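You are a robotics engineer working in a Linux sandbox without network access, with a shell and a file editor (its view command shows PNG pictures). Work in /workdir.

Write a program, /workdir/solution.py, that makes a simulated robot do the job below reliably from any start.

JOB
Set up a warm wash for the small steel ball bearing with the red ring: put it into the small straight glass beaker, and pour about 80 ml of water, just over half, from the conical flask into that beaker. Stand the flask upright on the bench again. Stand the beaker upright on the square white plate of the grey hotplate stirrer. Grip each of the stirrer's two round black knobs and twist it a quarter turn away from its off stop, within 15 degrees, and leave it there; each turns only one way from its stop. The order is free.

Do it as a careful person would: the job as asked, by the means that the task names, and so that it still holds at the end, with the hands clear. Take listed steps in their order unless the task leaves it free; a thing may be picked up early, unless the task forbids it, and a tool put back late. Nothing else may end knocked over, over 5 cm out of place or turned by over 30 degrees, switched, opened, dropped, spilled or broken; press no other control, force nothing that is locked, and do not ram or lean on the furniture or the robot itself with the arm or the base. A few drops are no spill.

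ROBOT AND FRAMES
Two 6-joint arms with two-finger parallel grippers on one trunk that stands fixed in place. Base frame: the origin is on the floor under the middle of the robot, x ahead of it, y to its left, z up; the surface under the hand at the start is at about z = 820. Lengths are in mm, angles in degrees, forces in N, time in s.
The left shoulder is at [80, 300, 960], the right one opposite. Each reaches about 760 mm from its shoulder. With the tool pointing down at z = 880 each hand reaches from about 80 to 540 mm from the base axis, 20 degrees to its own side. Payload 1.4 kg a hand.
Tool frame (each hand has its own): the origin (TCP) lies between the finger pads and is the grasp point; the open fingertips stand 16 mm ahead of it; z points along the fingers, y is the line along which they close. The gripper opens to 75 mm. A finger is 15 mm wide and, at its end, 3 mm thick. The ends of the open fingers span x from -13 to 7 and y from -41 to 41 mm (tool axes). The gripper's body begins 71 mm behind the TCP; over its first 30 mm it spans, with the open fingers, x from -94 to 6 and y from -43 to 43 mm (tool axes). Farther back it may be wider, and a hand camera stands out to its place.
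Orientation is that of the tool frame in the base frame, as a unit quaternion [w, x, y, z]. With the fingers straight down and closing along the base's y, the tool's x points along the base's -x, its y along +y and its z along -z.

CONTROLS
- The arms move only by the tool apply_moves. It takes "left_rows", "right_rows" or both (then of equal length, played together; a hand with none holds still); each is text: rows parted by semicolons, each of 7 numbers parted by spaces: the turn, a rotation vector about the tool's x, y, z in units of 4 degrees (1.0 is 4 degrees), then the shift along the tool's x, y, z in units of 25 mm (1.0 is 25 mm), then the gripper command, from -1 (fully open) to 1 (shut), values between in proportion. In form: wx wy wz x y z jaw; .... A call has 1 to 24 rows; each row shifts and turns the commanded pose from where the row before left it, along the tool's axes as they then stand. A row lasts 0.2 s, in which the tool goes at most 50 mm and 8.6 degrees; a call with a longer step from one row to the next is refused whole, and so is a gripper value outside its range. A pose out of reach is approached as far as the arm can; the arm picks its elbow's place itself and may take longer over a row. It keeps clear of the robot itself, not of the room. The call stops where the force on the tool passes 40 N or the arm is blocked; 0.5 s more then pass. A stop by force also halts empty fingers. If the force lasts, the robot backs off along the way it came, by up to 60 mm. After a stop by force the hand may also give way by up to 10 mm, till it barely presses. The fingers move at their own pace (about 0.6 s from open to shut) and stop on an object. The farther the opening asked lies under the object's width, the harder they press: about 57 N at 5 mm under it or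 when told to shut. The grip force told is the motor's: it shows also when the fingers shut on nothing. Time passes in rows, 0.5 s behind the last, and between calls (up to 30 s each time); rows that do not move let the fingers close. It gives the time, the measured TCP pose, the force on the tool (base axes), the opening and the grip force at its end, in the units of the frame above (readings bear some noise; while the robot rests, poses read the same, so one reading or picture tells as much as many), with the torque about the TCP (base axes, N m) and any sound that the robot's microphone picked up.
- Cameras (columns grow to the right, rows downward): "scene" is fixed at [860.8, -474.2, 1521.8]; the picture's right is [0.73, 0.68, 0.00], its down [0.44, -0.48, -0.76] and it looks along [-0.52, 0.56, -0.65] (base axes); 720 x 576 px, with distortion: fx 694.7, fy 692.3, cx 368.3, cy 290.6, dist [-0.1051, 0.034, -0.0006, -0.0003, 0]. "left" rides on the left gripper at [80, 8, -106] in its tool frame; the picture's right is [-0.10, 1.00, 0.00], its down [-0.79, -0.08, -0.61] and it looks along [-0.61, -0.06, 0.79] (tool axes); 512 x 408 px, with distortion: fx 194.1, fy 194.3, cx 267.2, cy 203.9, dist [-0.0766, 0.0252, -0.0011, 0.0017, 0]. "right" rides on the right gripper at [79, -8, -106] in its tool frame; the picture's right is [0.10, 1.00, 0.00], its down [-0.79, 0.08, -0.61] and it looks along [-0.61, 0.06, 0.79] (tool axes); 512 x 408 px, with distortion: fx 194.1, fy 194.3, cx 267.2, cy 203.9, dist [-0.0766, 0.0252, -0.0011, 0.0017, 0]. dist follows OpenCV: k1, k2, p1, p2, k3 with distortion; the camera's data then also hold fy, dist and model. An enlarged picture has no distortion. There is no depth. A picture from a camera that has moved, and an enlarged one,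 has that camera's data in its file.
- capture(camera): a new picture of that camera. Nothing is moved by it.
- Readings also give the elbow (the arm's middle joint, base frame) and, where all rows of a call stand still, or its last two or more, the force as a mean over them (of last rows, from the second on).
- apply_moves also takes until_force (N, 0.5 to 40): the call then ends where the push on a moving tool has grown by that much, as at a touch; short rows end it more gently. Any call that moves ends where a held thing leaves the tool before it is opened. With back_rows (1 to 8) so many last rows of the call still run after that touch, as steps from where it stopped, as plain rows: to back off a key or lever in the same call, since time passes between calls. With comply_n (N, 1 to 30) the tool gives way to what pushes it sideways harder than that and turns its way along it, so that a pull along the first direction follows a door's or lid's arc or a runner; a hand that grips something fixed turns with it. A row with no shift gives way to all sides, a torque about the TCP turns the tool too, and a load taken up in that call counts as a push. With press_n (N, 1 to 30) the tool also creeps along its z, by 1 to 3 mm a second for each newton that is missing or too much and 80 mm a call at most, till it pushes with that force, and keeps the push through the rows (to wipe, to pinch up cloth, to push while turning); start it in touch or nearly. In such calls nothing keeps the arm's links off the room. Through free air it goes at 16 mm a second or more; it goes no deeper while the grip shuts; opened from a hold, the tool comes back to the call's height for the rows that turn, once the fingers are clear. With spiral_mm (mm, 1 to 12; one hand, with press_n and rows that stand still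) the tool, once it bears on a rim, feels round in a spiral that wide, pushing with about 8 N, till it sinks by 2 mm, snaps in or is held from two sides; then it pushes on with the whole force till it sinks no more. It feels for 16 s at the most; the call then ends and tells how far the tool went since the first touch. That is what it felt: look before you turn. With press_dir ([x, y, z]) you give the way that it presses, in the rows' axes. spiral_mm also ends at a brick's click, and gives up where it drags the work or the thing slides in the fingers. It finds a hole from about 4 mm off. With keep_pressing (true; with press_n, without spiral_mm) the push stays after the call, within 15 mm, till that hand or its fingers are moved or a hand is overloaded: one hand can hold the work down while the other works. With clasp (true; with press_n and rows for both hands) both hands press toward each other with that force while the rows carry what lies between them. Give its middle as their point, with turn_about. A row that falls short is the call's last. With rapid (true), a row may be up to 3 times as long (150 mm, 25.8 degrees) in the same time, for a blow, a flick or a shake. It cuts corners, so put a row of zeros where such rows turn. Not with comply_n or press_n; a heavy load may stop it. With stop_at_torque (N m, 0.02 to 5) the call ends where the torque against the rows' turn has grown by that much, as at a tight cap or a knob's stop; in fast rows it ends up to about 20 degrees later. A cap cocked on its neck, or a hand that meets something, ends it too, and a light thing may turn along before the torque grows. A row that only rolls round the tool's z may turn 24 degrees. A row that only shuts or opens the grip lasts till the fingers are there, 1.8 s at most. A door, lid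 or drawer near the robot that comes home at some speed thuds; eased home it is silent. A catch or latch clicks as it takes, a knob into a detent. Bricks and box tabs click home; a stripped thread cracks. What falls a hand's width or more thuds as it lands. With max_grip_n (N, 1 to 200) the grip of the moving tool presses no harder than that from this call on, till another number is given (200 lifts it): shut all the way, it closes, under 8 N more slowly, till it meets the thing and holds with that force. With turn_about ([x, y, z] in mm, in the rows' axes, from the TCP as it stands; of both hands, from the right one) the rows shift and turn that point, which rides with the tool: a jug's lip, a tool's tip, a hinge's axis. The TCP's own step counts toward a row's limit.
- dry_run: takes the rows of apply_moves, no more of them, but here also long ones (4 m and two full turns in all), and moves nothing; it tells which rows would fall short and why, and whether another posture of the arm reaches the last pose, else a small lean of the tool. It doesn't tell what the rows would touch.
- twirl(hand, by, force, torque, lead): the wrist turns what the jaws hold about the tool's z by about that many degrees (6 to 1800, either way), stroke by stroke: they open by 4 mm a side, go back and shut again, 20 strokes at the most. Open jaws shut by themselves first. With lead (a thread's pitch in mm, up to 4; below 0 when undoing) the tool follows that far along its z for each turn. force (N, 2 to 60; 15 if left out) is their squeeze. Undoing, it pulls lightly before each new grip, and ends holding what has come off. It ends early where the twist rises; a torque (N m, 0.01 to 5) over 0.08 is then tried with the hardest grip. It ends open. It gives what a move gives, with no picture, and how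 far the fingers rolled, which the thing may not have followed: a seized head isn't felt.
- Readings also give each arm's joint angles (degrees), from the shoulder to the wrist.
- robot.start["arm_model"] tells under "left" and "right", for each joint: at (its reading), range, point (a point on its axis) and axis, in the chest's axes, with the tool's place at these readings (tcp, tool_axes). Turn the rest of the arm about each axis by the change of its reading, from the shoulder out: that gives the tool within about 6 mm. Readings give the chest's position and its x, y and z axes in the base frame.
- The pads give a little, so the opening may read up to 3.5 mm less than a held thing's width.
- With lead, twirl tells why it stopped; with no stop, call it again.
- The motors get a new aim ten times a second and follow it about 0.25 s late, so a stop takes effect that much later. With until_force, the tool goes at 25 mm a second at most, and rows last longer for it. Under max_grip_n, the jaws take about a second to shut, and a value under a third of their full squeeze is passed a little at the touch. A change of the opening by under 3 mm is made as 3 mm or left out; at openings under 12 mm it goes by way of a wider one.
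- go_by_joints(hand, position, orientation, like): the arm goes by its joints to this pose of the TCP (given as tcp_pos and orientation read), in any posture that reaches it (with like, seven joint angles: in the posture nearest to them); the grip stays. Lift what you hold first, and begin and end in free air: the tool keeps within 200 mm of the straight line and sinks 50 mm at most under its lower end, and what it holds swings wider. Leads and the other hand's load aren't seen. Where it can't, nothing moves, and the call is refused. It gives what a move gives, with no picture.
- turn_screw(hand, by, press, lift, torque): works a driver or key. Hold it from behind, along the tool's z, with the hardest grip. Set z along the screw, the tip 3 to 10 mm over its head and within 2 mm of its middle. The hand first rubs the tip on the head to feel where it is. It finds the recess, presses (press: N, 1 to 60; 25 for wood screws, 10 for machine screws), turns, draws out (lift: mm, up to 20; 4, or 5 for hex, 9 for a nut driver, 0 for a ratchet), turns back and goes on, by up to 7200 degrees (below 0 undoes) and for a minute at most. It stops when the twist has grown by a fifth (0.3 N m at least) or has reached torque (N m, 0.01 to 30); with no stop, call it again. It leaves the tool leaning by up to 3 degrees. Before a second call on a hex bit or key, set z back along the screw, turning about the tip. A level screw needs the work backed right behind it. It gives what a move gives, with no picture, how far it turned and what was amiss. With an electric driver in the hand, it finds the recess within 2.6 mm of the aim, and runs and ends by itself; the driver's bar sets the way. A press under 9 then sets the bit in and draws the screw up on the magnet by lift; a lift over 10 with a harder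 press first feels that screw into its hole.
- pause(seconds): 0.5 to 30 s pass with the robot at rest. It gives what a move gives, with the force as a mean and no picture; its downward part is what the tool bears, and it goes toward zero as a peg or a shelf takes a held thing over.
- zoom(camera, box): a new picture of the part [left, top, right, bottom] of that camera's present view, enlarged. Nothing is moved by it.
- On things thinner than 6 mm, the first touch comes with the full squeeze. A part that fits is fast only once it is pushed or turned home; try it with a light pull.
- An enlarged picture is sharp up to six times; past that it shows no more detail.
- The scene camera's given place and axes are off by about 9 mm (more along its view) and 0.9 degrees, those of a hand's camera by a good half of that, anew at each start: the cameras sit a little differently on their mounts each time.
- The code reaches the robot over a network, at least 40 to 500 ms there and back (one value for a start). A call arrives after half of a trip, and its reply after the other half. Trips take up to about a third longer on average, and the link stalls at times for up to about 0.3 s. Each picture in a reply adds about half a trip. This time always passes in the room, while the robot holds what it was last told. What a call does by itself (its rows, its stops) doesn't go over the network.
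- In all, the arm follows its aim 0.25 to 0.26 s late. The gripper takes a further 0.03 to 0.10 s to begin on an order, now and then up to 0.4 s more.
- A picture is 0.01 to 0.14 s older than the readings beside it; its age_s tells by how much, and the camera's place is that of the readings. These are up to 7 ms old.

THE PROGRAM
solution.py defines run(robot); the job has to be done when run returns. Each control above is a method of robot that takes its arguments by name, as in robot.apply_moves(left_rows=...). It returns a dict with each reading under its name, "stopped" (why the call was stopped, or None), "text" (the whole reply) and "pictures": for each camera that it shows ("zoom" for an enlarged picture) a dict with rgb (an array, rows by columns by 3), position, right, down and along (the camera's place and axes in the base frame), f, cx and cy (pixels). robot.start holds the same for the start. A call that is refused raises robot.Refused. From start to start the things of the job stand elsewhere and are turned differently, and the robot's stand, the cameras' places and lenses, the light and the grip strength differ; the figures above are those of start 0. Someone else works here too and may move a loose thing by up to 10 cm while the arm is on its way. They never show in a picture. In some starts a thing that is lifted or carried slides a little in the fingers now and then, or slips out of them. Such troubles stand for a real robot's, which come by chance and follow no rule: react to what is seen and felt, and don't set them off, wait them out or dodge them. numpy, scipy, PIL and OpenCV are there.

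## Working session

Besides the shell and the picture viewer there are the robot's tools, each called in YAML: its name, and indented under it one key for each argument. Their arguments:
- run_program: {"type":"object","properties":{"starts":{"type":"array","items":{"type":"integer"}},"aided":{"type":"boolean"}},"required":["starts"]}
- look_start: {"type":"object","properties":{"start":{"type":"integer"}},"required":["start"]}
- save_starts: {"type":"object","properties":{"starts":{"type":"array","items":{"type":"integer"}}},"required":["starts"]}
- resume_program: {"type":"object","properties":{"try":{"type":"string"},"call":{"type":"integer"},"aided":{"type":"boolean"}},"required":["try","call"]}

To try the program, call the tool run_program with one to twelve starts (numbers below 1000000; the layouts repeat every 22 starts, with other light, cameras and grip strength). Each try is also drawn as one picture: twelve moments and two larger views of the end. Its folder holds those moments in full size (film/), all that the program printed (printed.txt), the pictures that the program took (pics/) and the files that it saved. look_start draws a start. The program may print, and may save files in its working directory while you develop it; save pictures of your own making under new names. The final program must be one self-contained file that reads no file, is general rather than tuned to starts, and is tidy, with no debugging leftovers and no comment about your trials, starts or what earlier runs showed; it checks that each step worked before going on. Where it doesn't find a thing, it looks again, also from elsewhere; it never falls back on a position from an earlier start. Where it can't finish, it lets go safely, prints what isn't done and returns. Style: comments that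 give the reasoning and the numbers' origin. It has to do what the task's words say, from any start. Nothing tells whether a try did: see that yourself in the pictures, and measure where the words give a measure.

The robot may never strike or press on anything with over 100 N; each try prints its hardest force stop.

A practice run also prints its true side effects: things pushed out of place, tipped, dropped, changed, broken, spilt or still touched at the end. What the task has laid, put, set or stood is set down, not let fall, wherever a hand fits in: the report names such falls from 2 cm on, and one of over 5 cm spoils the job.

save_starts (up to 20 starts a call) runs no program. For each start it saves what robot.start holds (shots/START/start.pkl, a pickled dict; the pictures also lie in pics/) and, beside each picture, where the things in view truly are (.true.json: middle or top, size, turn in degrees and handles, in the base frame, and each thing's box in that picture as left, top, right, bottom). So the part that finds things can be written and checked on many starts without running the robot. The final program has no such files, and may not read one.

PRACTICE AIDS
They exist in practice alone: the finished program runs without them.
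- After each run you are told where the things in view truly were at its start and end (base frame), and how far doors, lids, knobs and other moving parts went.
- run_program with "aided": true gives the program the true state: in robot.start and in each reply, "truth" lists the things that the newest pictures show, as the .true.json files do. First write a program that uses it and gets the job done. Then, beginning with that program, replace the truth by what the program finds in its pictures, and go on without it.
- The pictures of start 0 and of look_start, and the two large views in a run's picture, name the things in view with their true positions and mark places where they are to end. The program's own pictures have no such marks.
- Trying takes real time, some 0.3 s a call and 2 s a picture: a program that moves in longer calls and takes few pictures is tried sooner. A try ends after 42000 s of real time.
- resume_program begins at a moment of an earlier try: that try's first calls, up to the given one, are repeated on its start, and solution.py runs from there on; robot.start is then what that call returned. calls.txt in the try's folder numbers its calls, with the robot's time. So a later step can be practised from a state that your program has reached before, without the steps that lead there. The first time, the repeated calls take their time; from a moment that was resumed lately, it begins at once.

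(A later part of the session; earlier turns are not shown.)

```bash
cd /workdir/dev && cat src/10_geom.py src/15_kin.py src/20_vision.py src/30_shapes.py
```

```text
import itertools
from types import SimpleNamespace

import cv2
import numpy as np
from scipy.spatial.distance import cdist
from scipy.spatial.transform import Rotation

# ---------------------------------------------------------------- geometry
# Poses are 4 x 4 matrices; lengths are in mm and angles in degrees.

UP = np.array([0.0, 0.0, 1.0])
norm = np.linalg.norm


def unit(v):
    v = np.asarray(v, float)
    return v / np.maximum(norm(v, axis=-1, keepdims=True), 1e-9)


def rot(v):
    return cv2.Rodrigues(np.radians(np.asarray(v, float)))[0]


def rotvec(R):
    return Rotation.from_matrix(R[:3, :3]).as_rotvec(degrees=True)


def pose(R, p):
    T = np.eye(4)
    T[:3, :3], T[:3, 3] = R[:3, :3], p
    return T


def shift(p):
    return pose(np.eye(3), p)


def shifts(points):
    poses = np.tile(np.eye(4), (len(points), 1, 1))
    poses[:, :3, 3] = points
    return poses


def twist(v):
    """The pose made of a rotation vector v[:3] and a shift v[3:]."""
    return pose(rot(v[:3]), v[3:])


def untwist(T):
    return np.r_[rotvec(T), T[:3, 3]]


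def inv(T):
    return pose(T[:3, :3].T, -T[:3, :3].T @ T[:3, 3])


def apply(T, points):
    return np.asarray(points, float) @ T[:3, :3].T + T[:3, 3]


def turn_about(point, v):
    R = rot(v)
    return pose(R, point - R @ point)


def heading(angle):
    return np.array([np.cos(np.radians(angle)), np.sin(np.radians(angle)), 0.0])


def azimuth(v):
    return np.degrees(np.arctan2(v[1], v[0]))


def wrap(angle):
    return (angle + 180) % 360 - 180


def attitude(yaw, pitch, roll=0.0):
    """Tool axes for fingers that head towards yaw and dip by pitch (90: straight down)."""
    level = np.array([[0.0, 0, 1], [0, 1, 0], [-1, 0, 0]])
    return rot([0, 0, yaw]) @ rot([0, pitch, 0]) @ level @ rot([0, 0, roll])


def blend(A, B, share):
    return pose(A[:3, :3] @ rot(share * rotvec(inv(A) @ B)), A[:3, 3] + share * (B - A)[:3, 3])


def steps(poses, mm, deg):
    """The straight legs between the poses, cut into steps; the first pose is left out."""
    out = []
    for A, B in zip(poses, poses[1:]):
        leg = untwist(inv(A) @ B)
        n = max(1, int(np.ceil(max(norm(leg[:3]) / deg, norm(leg[3:]) / mm))))
        out += [blend(A, B, k / n) for k in range(1, n + 1)]
    return out


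def grid(*axes):
    return np.stack(np.meshgrid(*axes, indexing="ij"), -1).reshape(-1, len(axes)).astype(float)


def span(half, step):
    n = int(np.ceil(half / step))
    return np.arange(-n, n + 1) * step


# ---------------------------------------------------------------- the arms' build
# Lengths from robot.start["arm_model"]. The angles used here: the base's heading, the
# elevations of upper arm, forearm and wrist link, the wrist's yaw, and the roll.

SIDES = {"left": 1, "right": -1}
SHOULDER, UPPER_ARM, FOREARM, WRIST_LINK = 20.0, 264.0, 252.2, 74.0
TCP_FROM_WRIST = np.array([44.0, 0.0, 166.3])
HAND_CAMERA = np.array([80.0, 0.0, -106.0])
OPEN = 75.0


def arm_base(side):
    return np.array([60.0, 300.0 * SIDES[side], 960.0])


def joints(side, T):
    """The angles that bring the tool to T; the arm is straight where T is out of reach."""
    x, z = T[:3, 0], T[:3, 2]
    wrist = T[:3, 3] - T[:3, :3] @ TCP_FROM_WRIST - arm_base(side)
    ahead = unit(wrist * [1, 1, 0])
    aside = np.array([-ahead[1], ahead[0], 0.0])
    link, yaw = np.arctan2(z[2], z @ ahead), np.arcsin(np.clip(z @ aside, -1, 1))
    along, across = np.cos(link) * ahead + np.sin(link) * UP, np.cos(link) * UP - np.sin(link) * ahead
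    roll = np.arctan2(x @ (np.cos(yaw) * aside - np.sin(yaw) * along), -x @ across)
    out, up = (wrist - WRIST_LINK * along) @ ahead - SHOULDER, wrist[2] - WRIST_LINK * along[2]
    far, slope = np.clip(np.hypot(out, up), 20, UPPER_ARM + FOREARM - 1e-3), np.arctan2(up, out)
    upper = slope + np.arccos((UPPER_ARM ** 2 + far ** 2 - FOREARM ** 2) / (2 * UPPER_ARM * far))
    fore = slope - np.arccos((FOREARM ** 2 + far ** 2 - UPPER_ARM ** 2) / (2 * FOREARM * far))
    return np.degrees([np.arctan2(ahead[1], ahead[0]), upper, fore, link, yaw, roll])


def links(side, q):
    """The tool's pose, and the places of shoulder, elbow, forearm's end, wrist and its motor."""
    ahead, angles = heading(q[0]), np.radians([0, q[1], q[2], q[3], q[3] + 90])[:, None]
    lengths = np.array([[SHOULDER], [UPPER_ARM], [FOREARM], [WRIST_LINK], [50.0]])
    places = arm_base(side) + np.cumsum(lengths * (np.cos(angles) * ahead + np.sin(angles) * UP), 0)
    R = attitude(q[0], -q[3]) @ rot([-q[4], 0, 0]) @ rot([0, 0, q[5]])
    return pose(R, places[3] + R @ TCP_FROM_WRIST), places


def joint_margin(q):
    """Degrees left to the nearest end of a joint's range (arm_model) or to a straight elbow."""
    bend, dip = q[1] - q[2], q[2] - q[3] - 13.8  # the forearm is cranked by 13.8 degrees
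    return min(q[1] + 28, 178 - q[1], bend - 6, 161 - bend, 88 - abs(dip), 80 - abs(q[4]), 118 - abs(q[5]))


# Balls (x, y, z, radius) in the tool's axes. A finger is a wedge; its y counts from the pad.
FINGER_BALLS = np.array([(3, 1, 12, 4), (-4, 1, 12, 4), (3, 3, 0, 5), (-14, 3, 0, 5), (1, 5, -15, 7), (-22, 5, -15, 7),
                         (-1, 8, -33, 10), (-17, 8, -33, 10), (-33, 8, -33, 10),
                         (-6, 13, -56, 15), (-32, 13, -56, 15), (-56, 13, -58, 14), (-76, 13, -66, 13)], float)
BODY_BALLS = np.array([(x, y, -87, 17) for x in (-10, -44, -78) for y in (-28, 0, 28)]
                      + [(-44, 0, z, 31) for z in (-125, -160, -195)]  # the motors
                      + [(10, 0, -128, 8), (35, 0, -124, 8), (60, 0, -119, 10)]  # the camera's stalk
                      + [(86, y, -114, 15) for y in (-8, 8)], float)


def hand_balls(width):
    finger = FINGER_BALLS + [0, width / 2, 0, 0]
    return np.vstack([finger, finger * [1, -1, 1, 1], BODY_BALLS])


def arm_balls(places):
    """Balls along upper arm and forearm, and on the wrist's motor."""
    share = np.linspace(0, 1, 6)[:, None]
    middles = np.vstack([places[0] + share * (places[1] - places[0]),
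                         places[1] + share * (places[2] - places[1]), places[4]])
    return np.c_[middles, np.full(len(middles), 40.0)]


# ---------------------------------------------------------------- pictures and outlines

class Picture:
    """A picture with its lens, its pose as read, and its edges."""

    def __init__(self, data, camera="scene", tool=None, shrink=1.0):
        self.camera, self.tool = camera, tool
        self.angles = None if tool is None else joints(camera, tool)
        self.rgb = np.ascontiguousarray(data["rgb"])
        full = np.array(self.rgb.shape[1::-1])
        self.size = np.round(full * min(shrink, 1.0)).astype(int)
        self.rgb = cv2.resize(self.rgb, tuple(self.size.tolist()), interpolation=cv2.INTER_AREA)
        u, _, vt = np.linalg.svd(np.array([data["right"], data["down"], data["along"]]).T)
        self.read_pose = pose(u @ vt, data["position"])
        self.pose = self.read_pose
        self.f = np.array([data["f"], data.get("fy", data["f"])]) * self.size / full
        self.centre = (np.array([data["cx"], data["cy"]]) + 0.5) * self.size / full - 0.5
        self.dist = np.array(data.get("dist", np.zeros(5)), float)
        self.grey = cv2.cvtColor(self.rgb, cv2.COLOR_RGB2GRAY).astype(np.float32)
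        self.free = np.ones(self.grey.shape, np.float32)  # 0 where the robot hides the view
        self._edges = {}

    def project(self, q):
        """Pixels of points in the camera's axes; what lies behind it lands far outside."""
        z = np.maximum(q[..., 2], 1.0)
        x, y = np.clip(q[..., 0] / z, -3, 3), np.clip(q[..., 1] / z, -3, 3)
        if self.dist.any():
            k1, k2, p1, p2, k3 = self.dist.tolist()
            r = x * x + y * y
            x, y = (x * k + 2 * p1 * x * y + p2 * (r + 2 * x * x),
                    y * k + p1 * (r + 2 * y * y) + 2 * p2 * x * y)
        return np.stack([x, y], -1) * self.f + self.centre

    def pixels(self, points):
        return self.project(apply(inv(self.pose), points))

    def hide(self, points):
        """Mask the convex hull of points in the base frame, with a margin of a degree."""
        hull = cv2.convexHull(self.pixels(points).astype(np.int32))
        cv2.fillConvexPoly(self.free, hull, 0)
        cv2.polylines(self.free, [hull], True, 0, int(4 + 0.02 * self.f[0]))

    def hide_balls(self, balls):
        for middle, radius in zip(apply(inv(self.pose), balls[:, :3]), balls[:, 3]):
            if middle[2] > 0.5 * norm(middle):
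                size = self.f[0] * (radius + 4) * norm(middle) / middle[2] ** 2
                cv2.circle(self.free, tuple(self.project(middle).astype(int).tolist()), int(size), 0, -1)

    def redness(self):
        r, g, b = self.rgb.astype(np.float32).transpose(2, 0, 1)
        return np.clip(r - g - np.maximum(g - b, 0) - 20, 0, None)  # yellow and warm greys give 0

    def edges(self, red=False):
        """Four layers: the gradient, and the same at twice its angle, which has no sign.

        Each is scaled by the strongest gradient nearby, so that a faint line of glass counts
        as much as a hard edge; the floor keeps grain and the bench's mottle from counting.
        """
        if red not in self._edges:
            image = cv2.GaussianBlur(self.redness() if red else self.grey, (0, 0), 0.7)
            gx, gy = (cv2.Scharr(image, cv2.CV_32F, *d) / 32 for d in ((1, 0), (0, 1)))
            power = gx * gx + gy * gy
            floor = 25.0 if red else max(1.5, 10 * float(np.percentile(power, 30)))
            shading = cv2.GaussianBlur(gx, (0, 0), 3) ** 2 + cv2.GaussianBlur(gy, (0, 0), 3) ** 2
            scale = cv2.dilate(power, np.ones((5, 5))) + floor + 2 * shading
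            double = cv2.GaussianBlur(np.dstack([gx * gx - gy * gy, 2 * gx * gy]), (0, 0), 0.9)
            self._edges[red] = np.dstack([np.dstack([gx, gy]) / np.sqrt(scale)[..., None],
                                          1.6 * double / scale[..., None]]) * self.free[..., None]
        return self._edges[red]


def sample(image, uv):
    """The image's values at an array of pixels, 0 outside."""
    flat = np.asarray(uv, np.float32).reshape(-1, uv.shape[-2], 2)
    return cv2.remap(image, flat, None, cv2.INTER_LINEAR).reshape(uv.shape[:-1] + image.shape[2:])


# An outline is an array with a row for each edge point of a thing, in the thing's own axes:
# place (3), direction (3), and 1 or -1 where the picture is brighter or darker to the left
# of that direction (0: either, as on glass).

def line(a, b, n, sign=0):
    a, b = np.asarray(a, float), np.asarray(b, float)
    places = a + (np.arange(n)[:, None] + 0.5) / n * (b - a)
    return np.c_[places, np.tile(unit(b - a), (n, 1)), np.full(n, sign)]


def arc(radius, z, n, sign=0, start=0.0, end=360.0):
    a = np.radians(start + (np.arange(n) + 0.5) / n * (end - start))
    c, s, zero = np.cos(a), np.sin(a), np.zeros(n)
    return np.c_[radius * c, radius * s, zero + z, -s, c, zero, zero + sign]


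def flanks(eye, low, high, n, sign=0):
    """Both silhouette lines of a cone between two (radius, z) rings, seen from eye."""
    slope = (high[0] - low[0]) / (high[1] - low[1])
    cos = (low[0] + slope * (eye[2] - low[1])) / max(norm(eye[:2]), 1e-6)
    half = np.degrees(np.arccos(np.clip(cos, -1, 1)))
    parts = []
    for side in (1, -1):
        out = heading(azimuth(eye) + side * half)
        parts.append(line(out * low[0] + UP * low[1], out * high[0] + UP * high[1], n, sign * side))
    return np.vstack(parts)


def moved(outline, T):
    return np.c_[apply(T, outline[:, :3]), outline[:, 3:6] @ T[:3, :3].T, outline[:, 6]]


def trace(picture, outline, poses):
    """Pixels, normals and edge weights of an outline at poses (..., 4, 4) in the camera's axes."""
    turn = np.swapaxes(poses[..., :3, :3], -1, -2)
    q = outline[:, :3] @ turn + poses[..., None, :3, 3]
    uv = picture.project(q)
    along = unit(picture.project(q + 0.1 * outline[:, 3:6] @ turn) - uv)
    nx, ny, sign = along[..., 1], -along[..., 0], outline[:, 6]
    either = sign == 0
    weights = np.stack([sign * nx, sign * ny, either * (nx * nx - ny * ny), either * 2 * nx * ny], -1)
    return uv, np.stack([nx, ny], -1), weights


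class Match:
    """An outline drawn onto a picture's edges: pose in the camera's axes, its weight, a score."""

    REACH = np.arange(-9, 9.1, 0.5)  # pixels searched to each side of the outline

    def __init__(self, picture, shape, T, freedom, window=3.0):
        """freedom: how far turns and shifts in the thing's axes may stray from T (one sigma)."""
        edges, start = picture.edges(shape.red), T
        prior = np.diag(1 / np.square(np.asarray(freedom, float)))
        nudges = np.array([twist(0.01 * e) for e in np.eye(6)])
        for width in np.r_[np.geomspace(window, 1.2, 8), [1.2] * 5]:
            outline = shape.outline(inv(T)[:3, 3])
            uv, normal, weights = trace(picture, outline, T)
            found = sample(edges, uv[:, None] + self.REACH[:, None] * normal[:, None])
            found = np.maximum(np.einsum("nkc,nc->nk", found, weights), 0)
            pull = found ** 3 * np.exp(-0.5 * (self.REACH / width) ** 2)
            miss = pull @ self.REACH / (pull.sum(1) + 1e-6)
            # Neighbouring points err alike, so all count as some 20 of half a pixel each.
            trust = np.minimum(pull.max(1), 0.5) * 160 / len(uv)
            J = np.einsum("jnc,nc->nj", trace(picture, outline, T @ nudges)[0] - uv, normal) / 0.01
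            self.weight = J.T @ (J * trust[:, None])
            T = T @ twist(np.linalg.solve(
                self.weight + prior, 1.3 * J.T @ (trust * miss) - prior @ untwist(inv(start) @ T)))
        self.T, self.picture = T, picture
        seen = sample(picture.free, uv)
        self.seen = seen.mean()
        # Hidden points don't count against it, unless they are more than a third.
        self.score = np.minimum(found[:, abs(self.REACH) <= 1].max(1), 0.8).mean() / 0.8 / max(self.seen, 0.67)

    @property
    def pose(self):
        return self.picture.pose @ self.T


def rate(picture, shape, poses, blur):
    """How well the outline lies on the picture's edges at each of many poses in the camera's axes."""
    edges = cv2.GaussianBlur(picture.edges(shape.red), (0, 0), blur)
    eyes = -np.einsum("nji,nj->ni", poses[:, :3, :3], poses[:, :3, 3])
    # One outline serves all poses that are seen from within a few degrees of each other.
    groups = np.round(unit(eyes) * 7) @ [1, 20, 400]
    scores = np.zeros(len(poses))
    for group in np.unique(groups):
        members = np.flatnonzero(groups == group)
        outline = shape.outline(eyes[members].mean(0))[::2]
        for part in np.array_split(members, 1 + len(members) // 2000):
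            uv, _, weights = trace(picture, outline, poses[part])
            scores[part] = np.einsum("pnc,pnc->p", sample(edges, uv), weights) / len(outline)
    return scores


def search(picture, shape, poses, freedom=None, blur=1.0, keep=5):
    """The best match from the most promising of many poses in the camera's axes."""
    scores = rate(picture, shape, poses, blur)
    ends = picture.project(poses[:, None, :3, 3] + poses[:, None, :3, 2] * [[0], [shape.height]])
    matches = []
    for _ in range(keep):
        best = np.argmax(scores)
        matches.append(Match(picture, shape, poses[best], freedom or shape.freedom, max(2.0, 1.6 * blur)))
        scores[abs(ends - ends[best]).max((1, 2)) < 3 * blur] = -1
    return max(matches, key=lambda match: match.score)


# ---------------------------------------------------------------- the things
# Sizes are those of the things themselves: a 6004 bearing, 250 ml glassware, a 180 mm plate.
# The origin of each lies under its middle, z up. scale is the number of pixels to a mm at
# which its edges are best matched, and sure the score from which a match is believed.

class Round:
    """Something that is the same all round; profile lists (z, radius) of the room it takes."""
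    red, scale, sure = False, 1.4, 0.42
    freedom = [1.0, 1.0, 0.1, 20, 20, 3]

    @classmethod
    def distance(cls, points):
        z, radius = np.transpose(cls.profile)
        out = np.c_[norm(points[:, :2], axis=1) - np.interp(points[:, 2], z, radius), points[:, 2] - cls.height]
        return norm(np.maximum(out, 0), axis=1) + np.minimum(out.max(1), 0)

    @classmethod
    def skin(cls):
        return np.vstack([arc(radius, z, 12)[:, :3] for z, radius in cls.profile])


class Vessel(Round):
    """Glassware; cavity lists (z, radius) of its inside."""

    @classmethod
    def bore(cls, z):
        return np.interp(z, *np.transpose(cls.cavity))

    @classmethod
    def volume(cls, level, tilt=0.0):
        """The ml that it holds at this tilt when the water reaches up to level on its low side."""
        z, slice_height = np.linspace(cls.cavity[0][0], level, 200, endpoint=False, retstep=True)
        z += slice_height / 2
        radius = cls.bore(z)
        chord = np.clip((cls.bore(level) - (level - z) / np.tan(np.radians(tilt) + 1e-9)) / radius, -1, 1)
        return slice_height * (radius ** 2 * (np.arccos(chord) - chord * np.sqrt(1 - chord ** 2))).sum() / 1000


class Bearing(Round):
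    name, red, scale, sure = "bearing", True, 3.0, 0.45
    radius, height, grip = 21.0, 12.0, 42.0
    profile = [(0, radius), (height, radius)]

    @staticmethod
    def outline(eye):
        return np.vstack([arc(12.6, 11.5, 30, -1), arc(17.7, 11.5, 40, 1)])  # the red ring


class Beaker(Vessel):
    name = "beaker"
    radius, height, grip = 35.0, 95.0, 70.0
    cavity = [(4.0, 33.4), (height, 33.4)]
    profile = [(0, radius), (47, radius), (height, radius + 1)]
    rim, rim_z, wall, foot, foot_z = 34.7, 93.8, 33.8, 33.0, -0.5

    @classmethod
    def outline(cls, eye):
        return np.vstack([arc(cls.rim, cls.rim_z, 70), arc(cls.foot, cls.foot_z, 40),
                          flanks(eye, (cls.wall, 5), (cls.wall, 90), 24)])


class Flask(Vessel):
    name = "flask"
    radius, height, neck, grip = 42.0, 145.0, 17.0, 36.0
    cavity = [(3.0, 41.0), (106.0, 15.3), (height, 15.3)]
    profile = [(0, radius), (8, radius), (58, 29.5), (107, neck), (height, neck + 2)]
    rim, rim_z, wall, shoulder, belly, foot, foot_z = 17.8, 143.5, 15.5, 106.0, 40.6, 41.2, 3.0

    @classmethod
    def outline(cls, eye):
        front = azimuth(eye)
        return np.vstack([arc(cls.rim, cls.rim_z, 40), arc(cls.foot, cls.foot_z, 36, 0, front - 85, front + 85),
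                          flanks(eye, (cls.belly, 8), (cls.wall, cls.shoulder), 28),
                          flanks(eye, (cls.wall, cls.shoulder), (cls.wall, 140), 10)])


class Jug(Round):
    name = "measuring jug"
    radius, height = 60.0, 145.0
    profile = [(0, 108), (height, 108)]  # with the handle, whichever way it points
    rim, rim_z, wall, low, foot, foot_z = 59.0, 144.0, 58.5, 48.0, 47.0, 1.0

    @classmethod
    def outline(cls, eye):
        return np.vstack([arc(cls.rim, cls.rim_z, 70), arc(cls.foot, cls.foot_z, 40),
                          flanks(eye, (cls.low, 5), (cls.wall, 140), 24)])


class Knob:
    """A round skirt with a bar across it; z points out of the panel, x along the white pointer."""
    name, red, scale, sure = "knob", False, 3.0, 0.55
    radius, skirt, height, bar = 17.0, 13.5, 27.0, 9.0
    freedom = [1, 1, 20, 4, 4, 4]

    @classmethod
    def pointer(cls):
        corners = [[x, y, cls.height] for x, y in ((5.6, -1.4), (16.2, -1.4), (16.2, 1.4), (5.6, 1.4))]
        return np.vstack([line(corners[i - 1], corners[i], n, 1) for i, n in enumerate((4, 10, 2, 10))])

    @classmethod
    def outline(cls, eye):
        return np.vstack([cls.pointer(), arc(16.5, 6, 12, -1, 30, 150), arc(16.5, 6, 12, -1, 210, 330)])


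class Stirrer:
    """Its origin lies on the bench under the middle of the plate; the knobs face -x."""
    name, red, scale, sure = "stirrer", False, 1.3, 0.7
    radius, height, half = 90.0, 100.0, 88.2
    edge_z = 98.5
    freedom = [8, 8, 8, 40, 40, 40]
    # The panel leans back by 8.6 degrees; at the off stop a pointer stands upright.
    knobs = [pose(rot([0, 8.6 - 90, 0]), [-146.0, y, 48.0]) for y in (45.0, -45.0)]

    @classmethod
    def outline(cls, eye):
        parts = []
        for angle in (0, 90, 180, 270):
            middle, along = heading(angle) * cls.half + UP * cls.edge_z, heading(angle + 90) * (cls.half - 5)
            parts.append(line(middle - along, middle + along, 24, 1))
        parts += [moved(Knob.pointer(), knob) for knob in cls.knobs if unit(apply(inv(knob), eye))[2] > 0.45]
        return np.vstack(parts)

    @classmethod
    def distance(cls, points):
        def box(middle, half):
            out = abs(points - middle) - half
            return norm(np.maximum(out, 0), axis=1) + np.minimum(out.max(1), 0)
        on_knobs = [apply(inv(knob), points) for knob in cls.knobs]
        parts = [np.maximum(box([-16, 0, 0], [136, 100, 86]), on_knobs[0][:, 2]), box([0, 0, 0], [90, 90, 100])]
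        for local in on_knobs:
            out = np.c_[norm(local[:, :2], axis=1) - Knob.radius, abs(local[:, 2]) - Knob.height]
            parts.append(norm(np.maximum(out, 0), axis=1))
        return np.min(parts, 0)

    @staticmethod
    def skin():
        return np.vstack([grid([-90, 90], [-90, 90], [100]), grid([-173], [-62, 62], [35])])


class Fingers:
    """The tips of the open fingers, dark against the bench, in the tool's axes."""
    name, red, sure, height = "fingers", False, 0.7, -30.0
    freedom = [0.5, 0.5, 0.6, 15, 15, 15]
    # Round one finger, from its back over the tip to its sloping edge; y counts from the pad.
    corners = np.array([(7, 17.3, -38), (7.5, 6.65, -14.2), (7.3, 2.2, 12.5), (7, 0, 13.5),
                        (-4.8, 0, 14), (-16.5, 0, 2.5), (-24, 0, -9)])

    @classmethod
    def outline(cls, eye):
        return np.vstack([line(*(cls.corners[i:i + 2] + [0, OPEN / 2, 0]) * [1, side, 1], n, -side)
                          for side in (1, -1) for i, n in enumerate((12, 16, 6, 10, 6, 6))])

    @classmethod
    def hulls(cls, width):
        """Convex pieces of the gripper that hide the view of its own camera."""
        root = np.vstack([cls.corners[[0, 1, 6]], grid([7, -55], [0, 30], [-66])])
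        return [(piece + [0, width / 2, 0]) * [1, side, 1] for piece in (cls.corners[1:], root)
                for side in (1, -1)] + [grid([-4, -90], [-55, 55], [-68, -105])]
```

```bash
cd /workdir/dev && cat src/40_survey.py src/50_arm.py src/60_eyes.py
```

```text
# ---------------------------------------------------------------- where everything truly is

class Survey:
    """One least-squares estimate of the cameras' mounts, the arms' errors and the things' places.

    The hands lie up to 6 degrees from where they are read, which is 5 cm at the far side of
    the bench. Each sighting of a thing of known size ties a camera to that thing; together they
    give an offset for each joint, the error of the TCP at its first place and the mounts.
    """

    def __init__(self):
        self.values, self.priors, self.sightings = {}, {}, []
        self.first = {}  # each arm's angles at the start
        for side in SIDES:  # the sigmas follow the robot's data sheet
            self.add(side, np.zeros(9), [0.6, 0.6, 0.8, 3.5, 3.5, 3.5, 4, 4, 4])
            self.add(side + " camera", np.zeros(6), [0.4, 0.4, 0.4, 4, 4, 5])
        self.add("scene camera", np.zeros(6), [0.8, 0.8, 0.8, 8, 8, 14])
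        self.add("bench", [820.0], [2.0])

    def add(self, key, value, sigma):
        self.values[key] = np.array(value, float)
        self.priors[key] = (np.array(value, float), np.array(sigma, float))

    def error(self, side, q):
        """What turns the tool's pose as read at the angles q into the true one."""
        v = self.values[side]
        offsets = np.r_[v[0], np.cumsum(v[1:4]), v[4:6]]
        first = links(side, self.first[side] + offsets)[0] - links(side, self.first[side])[0]
        return shift(v[6:] - first[:3, 3]) @ links(side, q + offsets)[0] @ inv(links(side, q)[0])

    def true_pose(self, side, read):
        return self.error(side, joints(side, read)) @ read

    def read_angles(self, side, true):
        v = self.values[side]
        offsets = np.r_[v[0], np.cumsum(v[1:4]), v[4:6]]
        first = links(side, self.first[side] + offsets)[0] - links(side, self.first[side])[0]
        return joints(side, shift(first[:3, 3] - v[6:]) @ true) - offsets

    def camera(self, picture):
        T = picture.read_pose @ twist(self.values[picture.camera + " camera"])
        return self.error(picture.camera, picture.angles) @ T if picture.camera in SIDES else T

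    def place(self, key):
        x, y, z, yaw = self.values[key]
        return pose(rot([0, 0, yaw]), [x, y, z + self.values["bench"][0]])

    def note(self, match, key, tilt, depth):
        """Add a sighting. Beside the edges' noise it errs by tilt and by a share of its distance."""
        eye = inv(match.T)[:3, 3]
        spread = np.diag(np.square([tilt] * 3 + [0.3 if key is None else 0.6 + 0.003 * norm(eye)] * 3))
        spread[3:, 3:] += np.outer(eye, eye) * depth ** 2
        weight = np.linalg.solve(np.eye(6) + match.weight @ spread, match.weight)
        values, vectors = np.linalg.eigh((weight + weight.T) / 2)
        p = match.picture
        view = SimpleNamespace(camera=p.camera, read_pose=p.read_pose, angles=p.angles, tool=p.tool)
        self.sightings.append((view, key, inv(match.T), (vectors * np.sqrt(np.maximum(values, 0))).T))

    def misfit(self, sighting):
        view, key, seen, weight = sighting  # no key: the hand's own fingers were seen
        thing = self.place(key) if key else self.error(view.camera, view.angles) @ view.tool
        return weight @ untwist(seen @ inv(self.camera(view)) @ thing)

    def solve(self, rounds=2):
        """Gauss-Newton steps, in which a sighting that fits badly counts for less."""
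        ends = np.cumsum([len(v) for v in self.values.values()])
        columns = {key: np.arange(end - len(v), end) for (key, v), end in zip(self.values.items(), ends)}
        mean, sigma = (np.concatenate(part) for part in zip(*self.priors.values()))
        for _ in range(rounds):
            H = np.diag(sigma ** -2)
            g = (np.concatenate(list(self.values.values())) - mean) / sigma ** 2
            for sighting in self.sightings:
                camera, miss = sighting[0].camera, self.misfit(sighting)
                J = np.zeros((6, len(g)))
                for key in {camera, camera + " camera", "bench", sighting[1]} & set(self.values):
                    for i, column in enumerate(columns[key]):
                        self.values[key][i] += 0.01
                        J[:, column] = (self.misfit(sighting) - miss) / 0.01
                        self.values[key][i] -= 0.01
                trust = min(1.0, 4.0 / max(norm(miss), 1e-6))
                H += trust * J.T @ J
                g += trust * J.T @ miss
            step = np.linalg.solve(H, g)
            for key, value in self.values.items():
                value -= step[columns[key]]


# ---------------------------------------------------------------- moving an arm

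class Trouble(Exception):
    """A step did not work; the job looks again and tries anew."""


class Arm:
    """One arm with its readings; it is moved in true poses."""

    # From the angles used here to those of the motors, each of which rides on the link before.
    MOTORS = np.eye(6) - np.diag([0, 1, 1, 0, 0], -1)
    FRICTION = np.array([0.15, 0.6, 0.3, 0.2, 0.15, 0.1])  # degrees by which a motor trails its aim
    STIFFNESS = np.array([80.0, 65, 75, 10, 10, 10])  # N m to a radian

    def __init__(self, robot, side, survey):
        self.robot, self.side, self.survey = robot, side, survey
        self.take_readings(robot.start)
        self.aim, self.opening = self.read_pose, OPEN  # what was last commanded
        self.load, self.hold = None, None  # the thing in the hand, and its pose in the tool's axes
        self.weight, self.last_sag = 0.0, np.zeros(6)  # the N that it bears
        survey.first[side] = joints(side, self.read_pose)

    def take_readings(self, reply):
        w, x, y, z = reply[self.side + "_orientation"]
        self.read_pose = pose(Rotation.from_quat([x, y, z, w]).as_matrix(), reply[self.side + "_tcp_pos"])
        self.width, self.force = reply[self.side + "_width"], np.array(reply[self.side + "_wrist_force"])

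    @property
    def pose(self):
        return self.survey.true_pose(self.side, self.read_pose)

    def angles(self, T):
        return self.survey.read_angles(self.side, T)

    def margin(self, *poses):
        return min(joint_margin(self.angles(T)) for T in poses)

    def balls(self, T=None, width=None):
        """Balls in the base frame that cover hand and arm."""
        T = self.pose if T is None else T
        hand = hand_balls(self.width if width is None else width)
        return np.vstack([np.c_[apply(T, hand[:, :3]), hand[:, 3]], arm_balls(links(self.side, joints(self.side, T))[1])])

    def play(self, aims, **options):
        """Command one row for each aim; tells why it stopped early, or None."""
        for part in np.array_split(np.array(aims), -(-len(aims) // 24)):
            rows = [np.r_[untwist(inv(A) @ B) / [4, 4, 4, 25, 25, 25], 1 - 2 * self.opening / OPEN]
                    for A, B in zip([self.aim, *part], part)]
            text = ";".join(" ".join(f"{value:.5f}" for value in row) for row in rows)
            reply = self.robot.apply_moves(**{self.side + "_rows": text}, **options)
            self.take_readings(reply)
            fell_short = reply["stopped"] or "out of reach" in reply["text"]
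            self.aim = self.read_pose if fell_short else part[-1]
            if reply["stopped"]:
                return reply["stopped"]
        return None

    def sag(self, q):
        """Degrees by which each motor gives way under the load's weight."""
        if not self.weight:
            return np.zeros(6)
        middle = apply(self.hold, [0, 0, self.load.height / 3])
        heights = np.array([apply(links(self.side, q + np.linalg.solve(self.MOTORS, nudge))[0], middle)[2]
                            for nudge in np.eye(7, 6)])
        return np.degrees(self.weight * (heights[:6] - heights[6]) / np.radians(1) / 1000 / self.STIFFNESS)

    def lead(self, poses):
        """Aims that lie beyond the poses by what friction and load will hold each joint back."""
        last = self.MOTORS @ joints(self.side, self.read_pose)
        push, aims = self.MOTORS @ joints(self.side, self.aim) - last - self.last_sag, []
        for T in poses:
            q = self.angles(T)
            way, last, self.last_sag = self.MOTORS @ q - last, self.MOTORS @ q, self.sag(q)
            missing = (self.FRICTION + 0.08 * abs(self.last_sag)) * np.sign(way) - push
            # A push that proved to be needed beyond the usual one fades only over some degrees.
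            push = np.clip(push + missing * np.minimum(abs(way) / np.where(missing * way > 0, 0.3, 6), 1), -2.5, 2.5)
            aims.append(links(self.side, q + np.linalg.solve(self.MOTORS, push + self.last_sag))[0])
        return aims

    def move(self, *poses, mm=25.0, deg=6.0, **options):
        """Go through the poses in straight lines, by mm and deg a row, easing in and out."""
        fine = steps([self.pose, *poses], mm / 4, deg / 4)
        picks = {0, 2, *range(5, len(fine) - 4, 4), len(fine) - 4, len(fine) - 2, len(fine) - 1}
        aims = self.lead([T for i, T in enumerate(fine) if i in picks])
        stopped = self.play(steps([self.aim] + aims, 45, 8.4), **options)
        if stopped and "until_force" not in options:
            raise Trouble(f"the {self.side} arm was stopped: {stopped}")
        return stopped

    def settle(self, T, mm=1.5, tries=3):
        """Push the soft joints on until the tool stands within mm of T."""
        for _ in range(tries):
            miss = untwist(inv(self.pose) @ T)
            if norm(miss[3:]) < mm and norm(miss[:3]) < mm / 2:
                return
            self.move(T)

    def jaws(self, opening, **options):
        self.opening = opening
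        self.play([self.aim], **options)

    def check_grip(self):
        """Shut jaws close further as soon as their load is gone; the pads give by 3.5 mm."""
        if abs(self.width + 1 - self.load.grip) > 5:
            raise Trouble(f"the {self.load.name} is not in the hand")


# ---------------------------------------------------------------- looking

def peaks(scores, places, apart, count):
    """The best-scoring places that lie at least so far apart."""
    scores, found = scores.copy(), []
    for _ in range(count):
        found.append(places[np.argmax(scores)])
        scores[norm(places - found[-1], axis=1) < apart] = -np.inf
    return found


class Eyes:
    """Takes pictures with the three cameras, finds things in them and tells the survey."""

    CAMERAS = ("scene", "left", "right")

    def __init__(self, robot, arms, survey):
        self.robot, self.arms, self.survey = robot, arms, survey
        self.keys = {}  # each thing's newest place in the survey
        self.lenses = {camera: self.picture(robot.start["pictures"][camera], camera) for camera in self.CAMERAS}

    @property
    def bench(self):
        return self.survey.values["bench"][0]

    def place(self, shape):
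        return self.survey.place(self.keys[shape])

    def spot(self, shape):
        return self.place(shape)[:3, 3]

    def assume(self, shape, point, yaw=0.0):
        """Give a thing a new place in the survey; earlier sightings stay with the old one."""
        self.keys[shape] = (shape.name, len(self.survey.values))
        self.survey.add(self.keys[shape], [point[0], point[1], point[2] - self.bench, yaw], [40, 40, 0.3, 5])

    def picture(self, data, camera, shrink=1.0):
        picture = Picture(data, camera, self.arms[camera].read_pose if camera in SIDES else None, shrink)
        picture.pose = self.survey.camera(picture)
        return picture

    def lens(self, camera):
        """The camera as it now stands, without a new picture."""
        lens = self.lenses[camera]
        if camera in SIDES:
            tool = self.arms[camera].read_pose
            lens.read_pose = tool @ inv(lens.tool) @ lens.read_pose
            lens.tool, lens.angles = tool, joints(camera, tool)
        lens.pose = self.survey.camera(lens)
        return lens

    def mask(self, picture, reach=np.inf):
        """Blank what the robot hides of the things up to reach from the camera."""
        picture.free[:] = 1
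        for side, arm in self.arms.items():
            if side == picture.camera:
                for hull in Fingers.hulls(arm.width):
                    picture.hide(apply(arm.pose, hull))
            else:
                balls = arm.balls()
                picture.hide_balls(balls[norm(balls[:, :3] - picture.pose[:3, 3], axis=1) < reach])
        return picture

    def in_view(self, camera, points):
        """The share of the points that the camera now sees."""
        lens = self.lens(camera)
        self.mask(lens, norm(points.mean(0) - lens.pose[:3, 3]))
        return sample(lens.free, lens.pixels(points)).mean()

    def capture(self, camera):
        return self.mask(self.picture(self.robot.capture(camera=camera)["pictures"][camera], camera))

    def zoom(self, camera, points, room, scale):
        """An enlarged picture of the points with room (mm) around them, at scale pixels to a mm."""
        lens = self.lens(camera)
        uv, middle = lens.pixels(points), apply(inv(lens.pose), points.mean(0))
        depth = max(middle[2], 30.0)
        extent = np.ptp(uv, axis=0) + 2 * room * lens.f * norm(middle) / depth ** 2
        half = np.clip((extent / lens.size).max(), 1 / 6, 0.9) * lens.size / 2
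        centre = np.clip((uv.min(0) + uv.max(0)) / 2, half, lens.size - half)
        box = np.round(np.r_[centre - half, centre + half]).astype(int).tolist()
        data = self.robot.zoom(camera=camera, box=box)["pictures"]["zoom"]
        return self.mask(self.picture(data, camera, scale * depth / data["f"]), norm(middle))

    def sight_fingers(self, side):
        """The open fingers in the hand's own picture tell where its camera is mounted."""
        tool = self.arms[side].pose
        picture = self.zoom(side, apply(tool, Fingers.outline(None)[:, :3]), 12, 5.0)
        picture.free[:] = 1
        poses = shifts(grid(span(15, 1), span(15, 1), span(18, 3))) @ inv(picture.pose) @ tool
        match = search(picture, Fingers, poses, blur=2.5, keep=3)
        if match.score > Fingers.sure:
            self.survey.note(match, None, 0.3, 0.003)
            self.survey.solve()
        return match.score > Fingers.sure

    def plate_candidates(self):
        """Matches of the stirrer on bright, even patches of the scene picture, best first."""
        picture = self.capture("scene")
        places = grid(np.arange(400, 900, 4), span(500, 4), [self.bench])
        disc = np.vstack([arc(radius, Stirrer.height, radius // 6)[:, :3] for radius in (25, 50, 75)])
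        dim, bright = np.percentile(sample(picture.grey, picture.pixels(places[:, None] + disc)), [20, 90], axis=1)
        places = places[np.argsort(bright - 2 * dim)[:8000]]
        poses = np.concatenate([shifts(places) @ twist([0, 0, yaw, 0, 0, 0]) for yaw in span(44, 4)])
        places, poses = poses[:, :3, 3], inv(picture.pose) @ poses
        matches = [search(picture, Stirrer, poses[norm(places - peak, axis=1) < 40], [1, 1, 5, 20, 20, 15], 2.0, 4)
                   for peak in peaks(rate(picture, Stirrer, poses, 2.0), places, 70, 5)]
        return sorted(matches, key=lambda match: -match.score)

    def sight_stirrer(self, camera, place, doubt):
        """Match the stirrer in a camera whose aim may be off by doubt degrees."""
        middle = apply(inv(self.lens(camera).pose) @ place, [-60, 0, 80])
        picture = self.zoom(camera, apply(place, Stirrer.skin()), np.radians(doubt) * norm(middle), Stirrer.scale)
        along = unit(middle)
        across = unit(np.cross(along, [0, 1, 0]))
        turns = span(doubt, np.degrees(4 / picture.f[0]))
        pans = np.array([twist(np.r_[u * across + v * np.cross(along, across), 0, 0, 0]) for u, v in grid(turns, turns)])
        rest = np.array([twist(np.r_[roll * along, depth * along])
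                         for roll, depth in grid(span(0.6 * doubt, 3), span(3 * doubt, 15))])
        poses = (pans[:, None] @ rest @ inv(picture.pose) @ place).reshape(-1, 4, 4)
        return search(picture, Stirrer, poses, blur=2.5, keep=8)

    def sight(self, shape, near, cameras, doubt):
        """Matches of a thing within doubt (mm) of near, from those cameras that see the place."""
        points, matches = near + shape.skin(), []
        poses = shifts(near + grid(span(doubt, 2 / shape.scale), span(doubt, 2 / shape.scale), [0]))
        for camera in cameras:
            if self.in_view(camera, points) > 0.5:
                picture = self.zoom(camera, points, doubt + 8, shape.scale)
                matches.append(search(picture, shape, inv(picture.pose) @ poses, blur=1.3, keep=3))
        return matches

    def look(self, shape, near=None, cameras=CAMERAS, doubt=12.0):
        """Look whether the thing stands near that point, and if so note its place."""
        near = self.spot(shape) if near is None else near
        matches = [match for match in self.sight(shape, near, cameras, doubt) if match.score > shape.sure]
        if matches:
            self.assume(shape, np.r_[matches[-1].pose[:2, 3], near[2]])
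            for match in matches:
                self.survey.note(match, self.keys[shape], 2.0, 0.02)
            self.survey.solve()
        return matches

    def level(self, vessel, matches, low, high):
        """The height of the water line on the near wall, and how clear it is (0 to 0.8)."""
        heights, votes = np.arange(low, high, 0.25), []
        for match in matches:
            front = azimuth(inv(match.T)[:3, 3])
            rings = np.vstack([arc(vessel.bore(z), z, 40, 0, front - 70, front + 70) for z in heights])
            uv, _, weights = trace(match.picture, rings, match.T)
            votes.append(np.minimum((sample(match.picture.edges(), uv) * weights).sum(1), 0.8).reshape(-1, 40).mean(1))
        votes = np.mean(votes, 0)
        return heights[np.argmax(votes)], votes.max()

    def sight_load(self, arm):
        """See from the other cameras how the glass now sits in the hand; tells whether it was seen."""
        shape, guess = arm.load, arm.pose @ arm.hold
        poses = np.array([arm.pose @ twist([0, swing, 0, x, y, z]) @ arm.hold
                          for swing, x, y, z in grid(span(18, 3), span(14, 2), span(2, 2), span(8, 2))])
        H, g = np.diag(1 / np.square([5, 5, 0.1, 5, 5, 8])), np.zeros(6)
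        for camera in self.CAMERAS:
            if camera != arm.side and self.in_view(camera, apply(guess, shape.skin())) > 0.4:
                picture = self.zoom(camera, apply(guess, shape.skin()), 30, shape.scale)
                match = search(picture, shape, inv(picture.pose) @ poses, [3, 3, 0.1, 5, 5, 5], 1.5, 4)
                if match.score > shape.sure:
                    # Beside the edges' noise, a camera's place is known to 0.3 degrees and 2 mm.
                    weight = np.linalg.solve(np.eye(6) + match.weight * np.square([0.3] * 3 + [2] * 3), match.weight)
                    miss = inv(guess) @ match.pose
                    H, g = H + weight, g + weight @ np.r_[np.degrees(np.cross(UP, miss[:3, 2])), miss[:3, 3]]
        arm.hold = arm.hold @ twist(np.linalg.solve(H, g))
        return g.any()

    def pointer(self, knob, cameras):
        """How far a knob's pointer is turned clockwise from upright, or None."""
        place = self.place(Stirrer) @ knob
        poses = np.concatenate([place @ shifts(grid(span(6, 0.7), span(6, 0.7), [0])) @ twist([0, 0, -angle, 0, 0, 0])
                                for angle in range(-20, 200, 5)])
        points = apply(place, arc(Knob.radius, Knob.height, 12)[:, :3])
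        for camera in cameras:
            if unit(apply(inv(place), self.lens(camera).pose[:3, 3]))[2] > 0.45 and self.in_view(camera, points) > 0.9:
                picture = self.zoom(camera, points, 25, Knob.scale)
                match = search(picture, Knob, inv(picture.pose) @ poses, blur=1.2, keep=3)
                if match.score > Knob.sure:
                    return -azimuth((inv(place) @ match.pose)[:3, 0])
        return None

    def sweep(self, shape, pictures=None):
        """Search the whole bench within the arms' reach, in all three cameras at once."""
        places = grid(np.arange(240, 760, 3), span(720, 3), [self.bench])
        places = places[Stirrer.distance(apply(inv(self.place(Stirrer)), places + 10 * UP)) > shape.radius - 15]
        scores = sum(np.maximum(rate(picture, shape, inv(picture.pose) @ shifts(places), 1.3), 0)
                     for picture in pictures or [self.capture(camera) for camera in self.CAMERAS])
        return any(self.look(shape, peak) for peak in peaks(scores, places, 20, 3))
```

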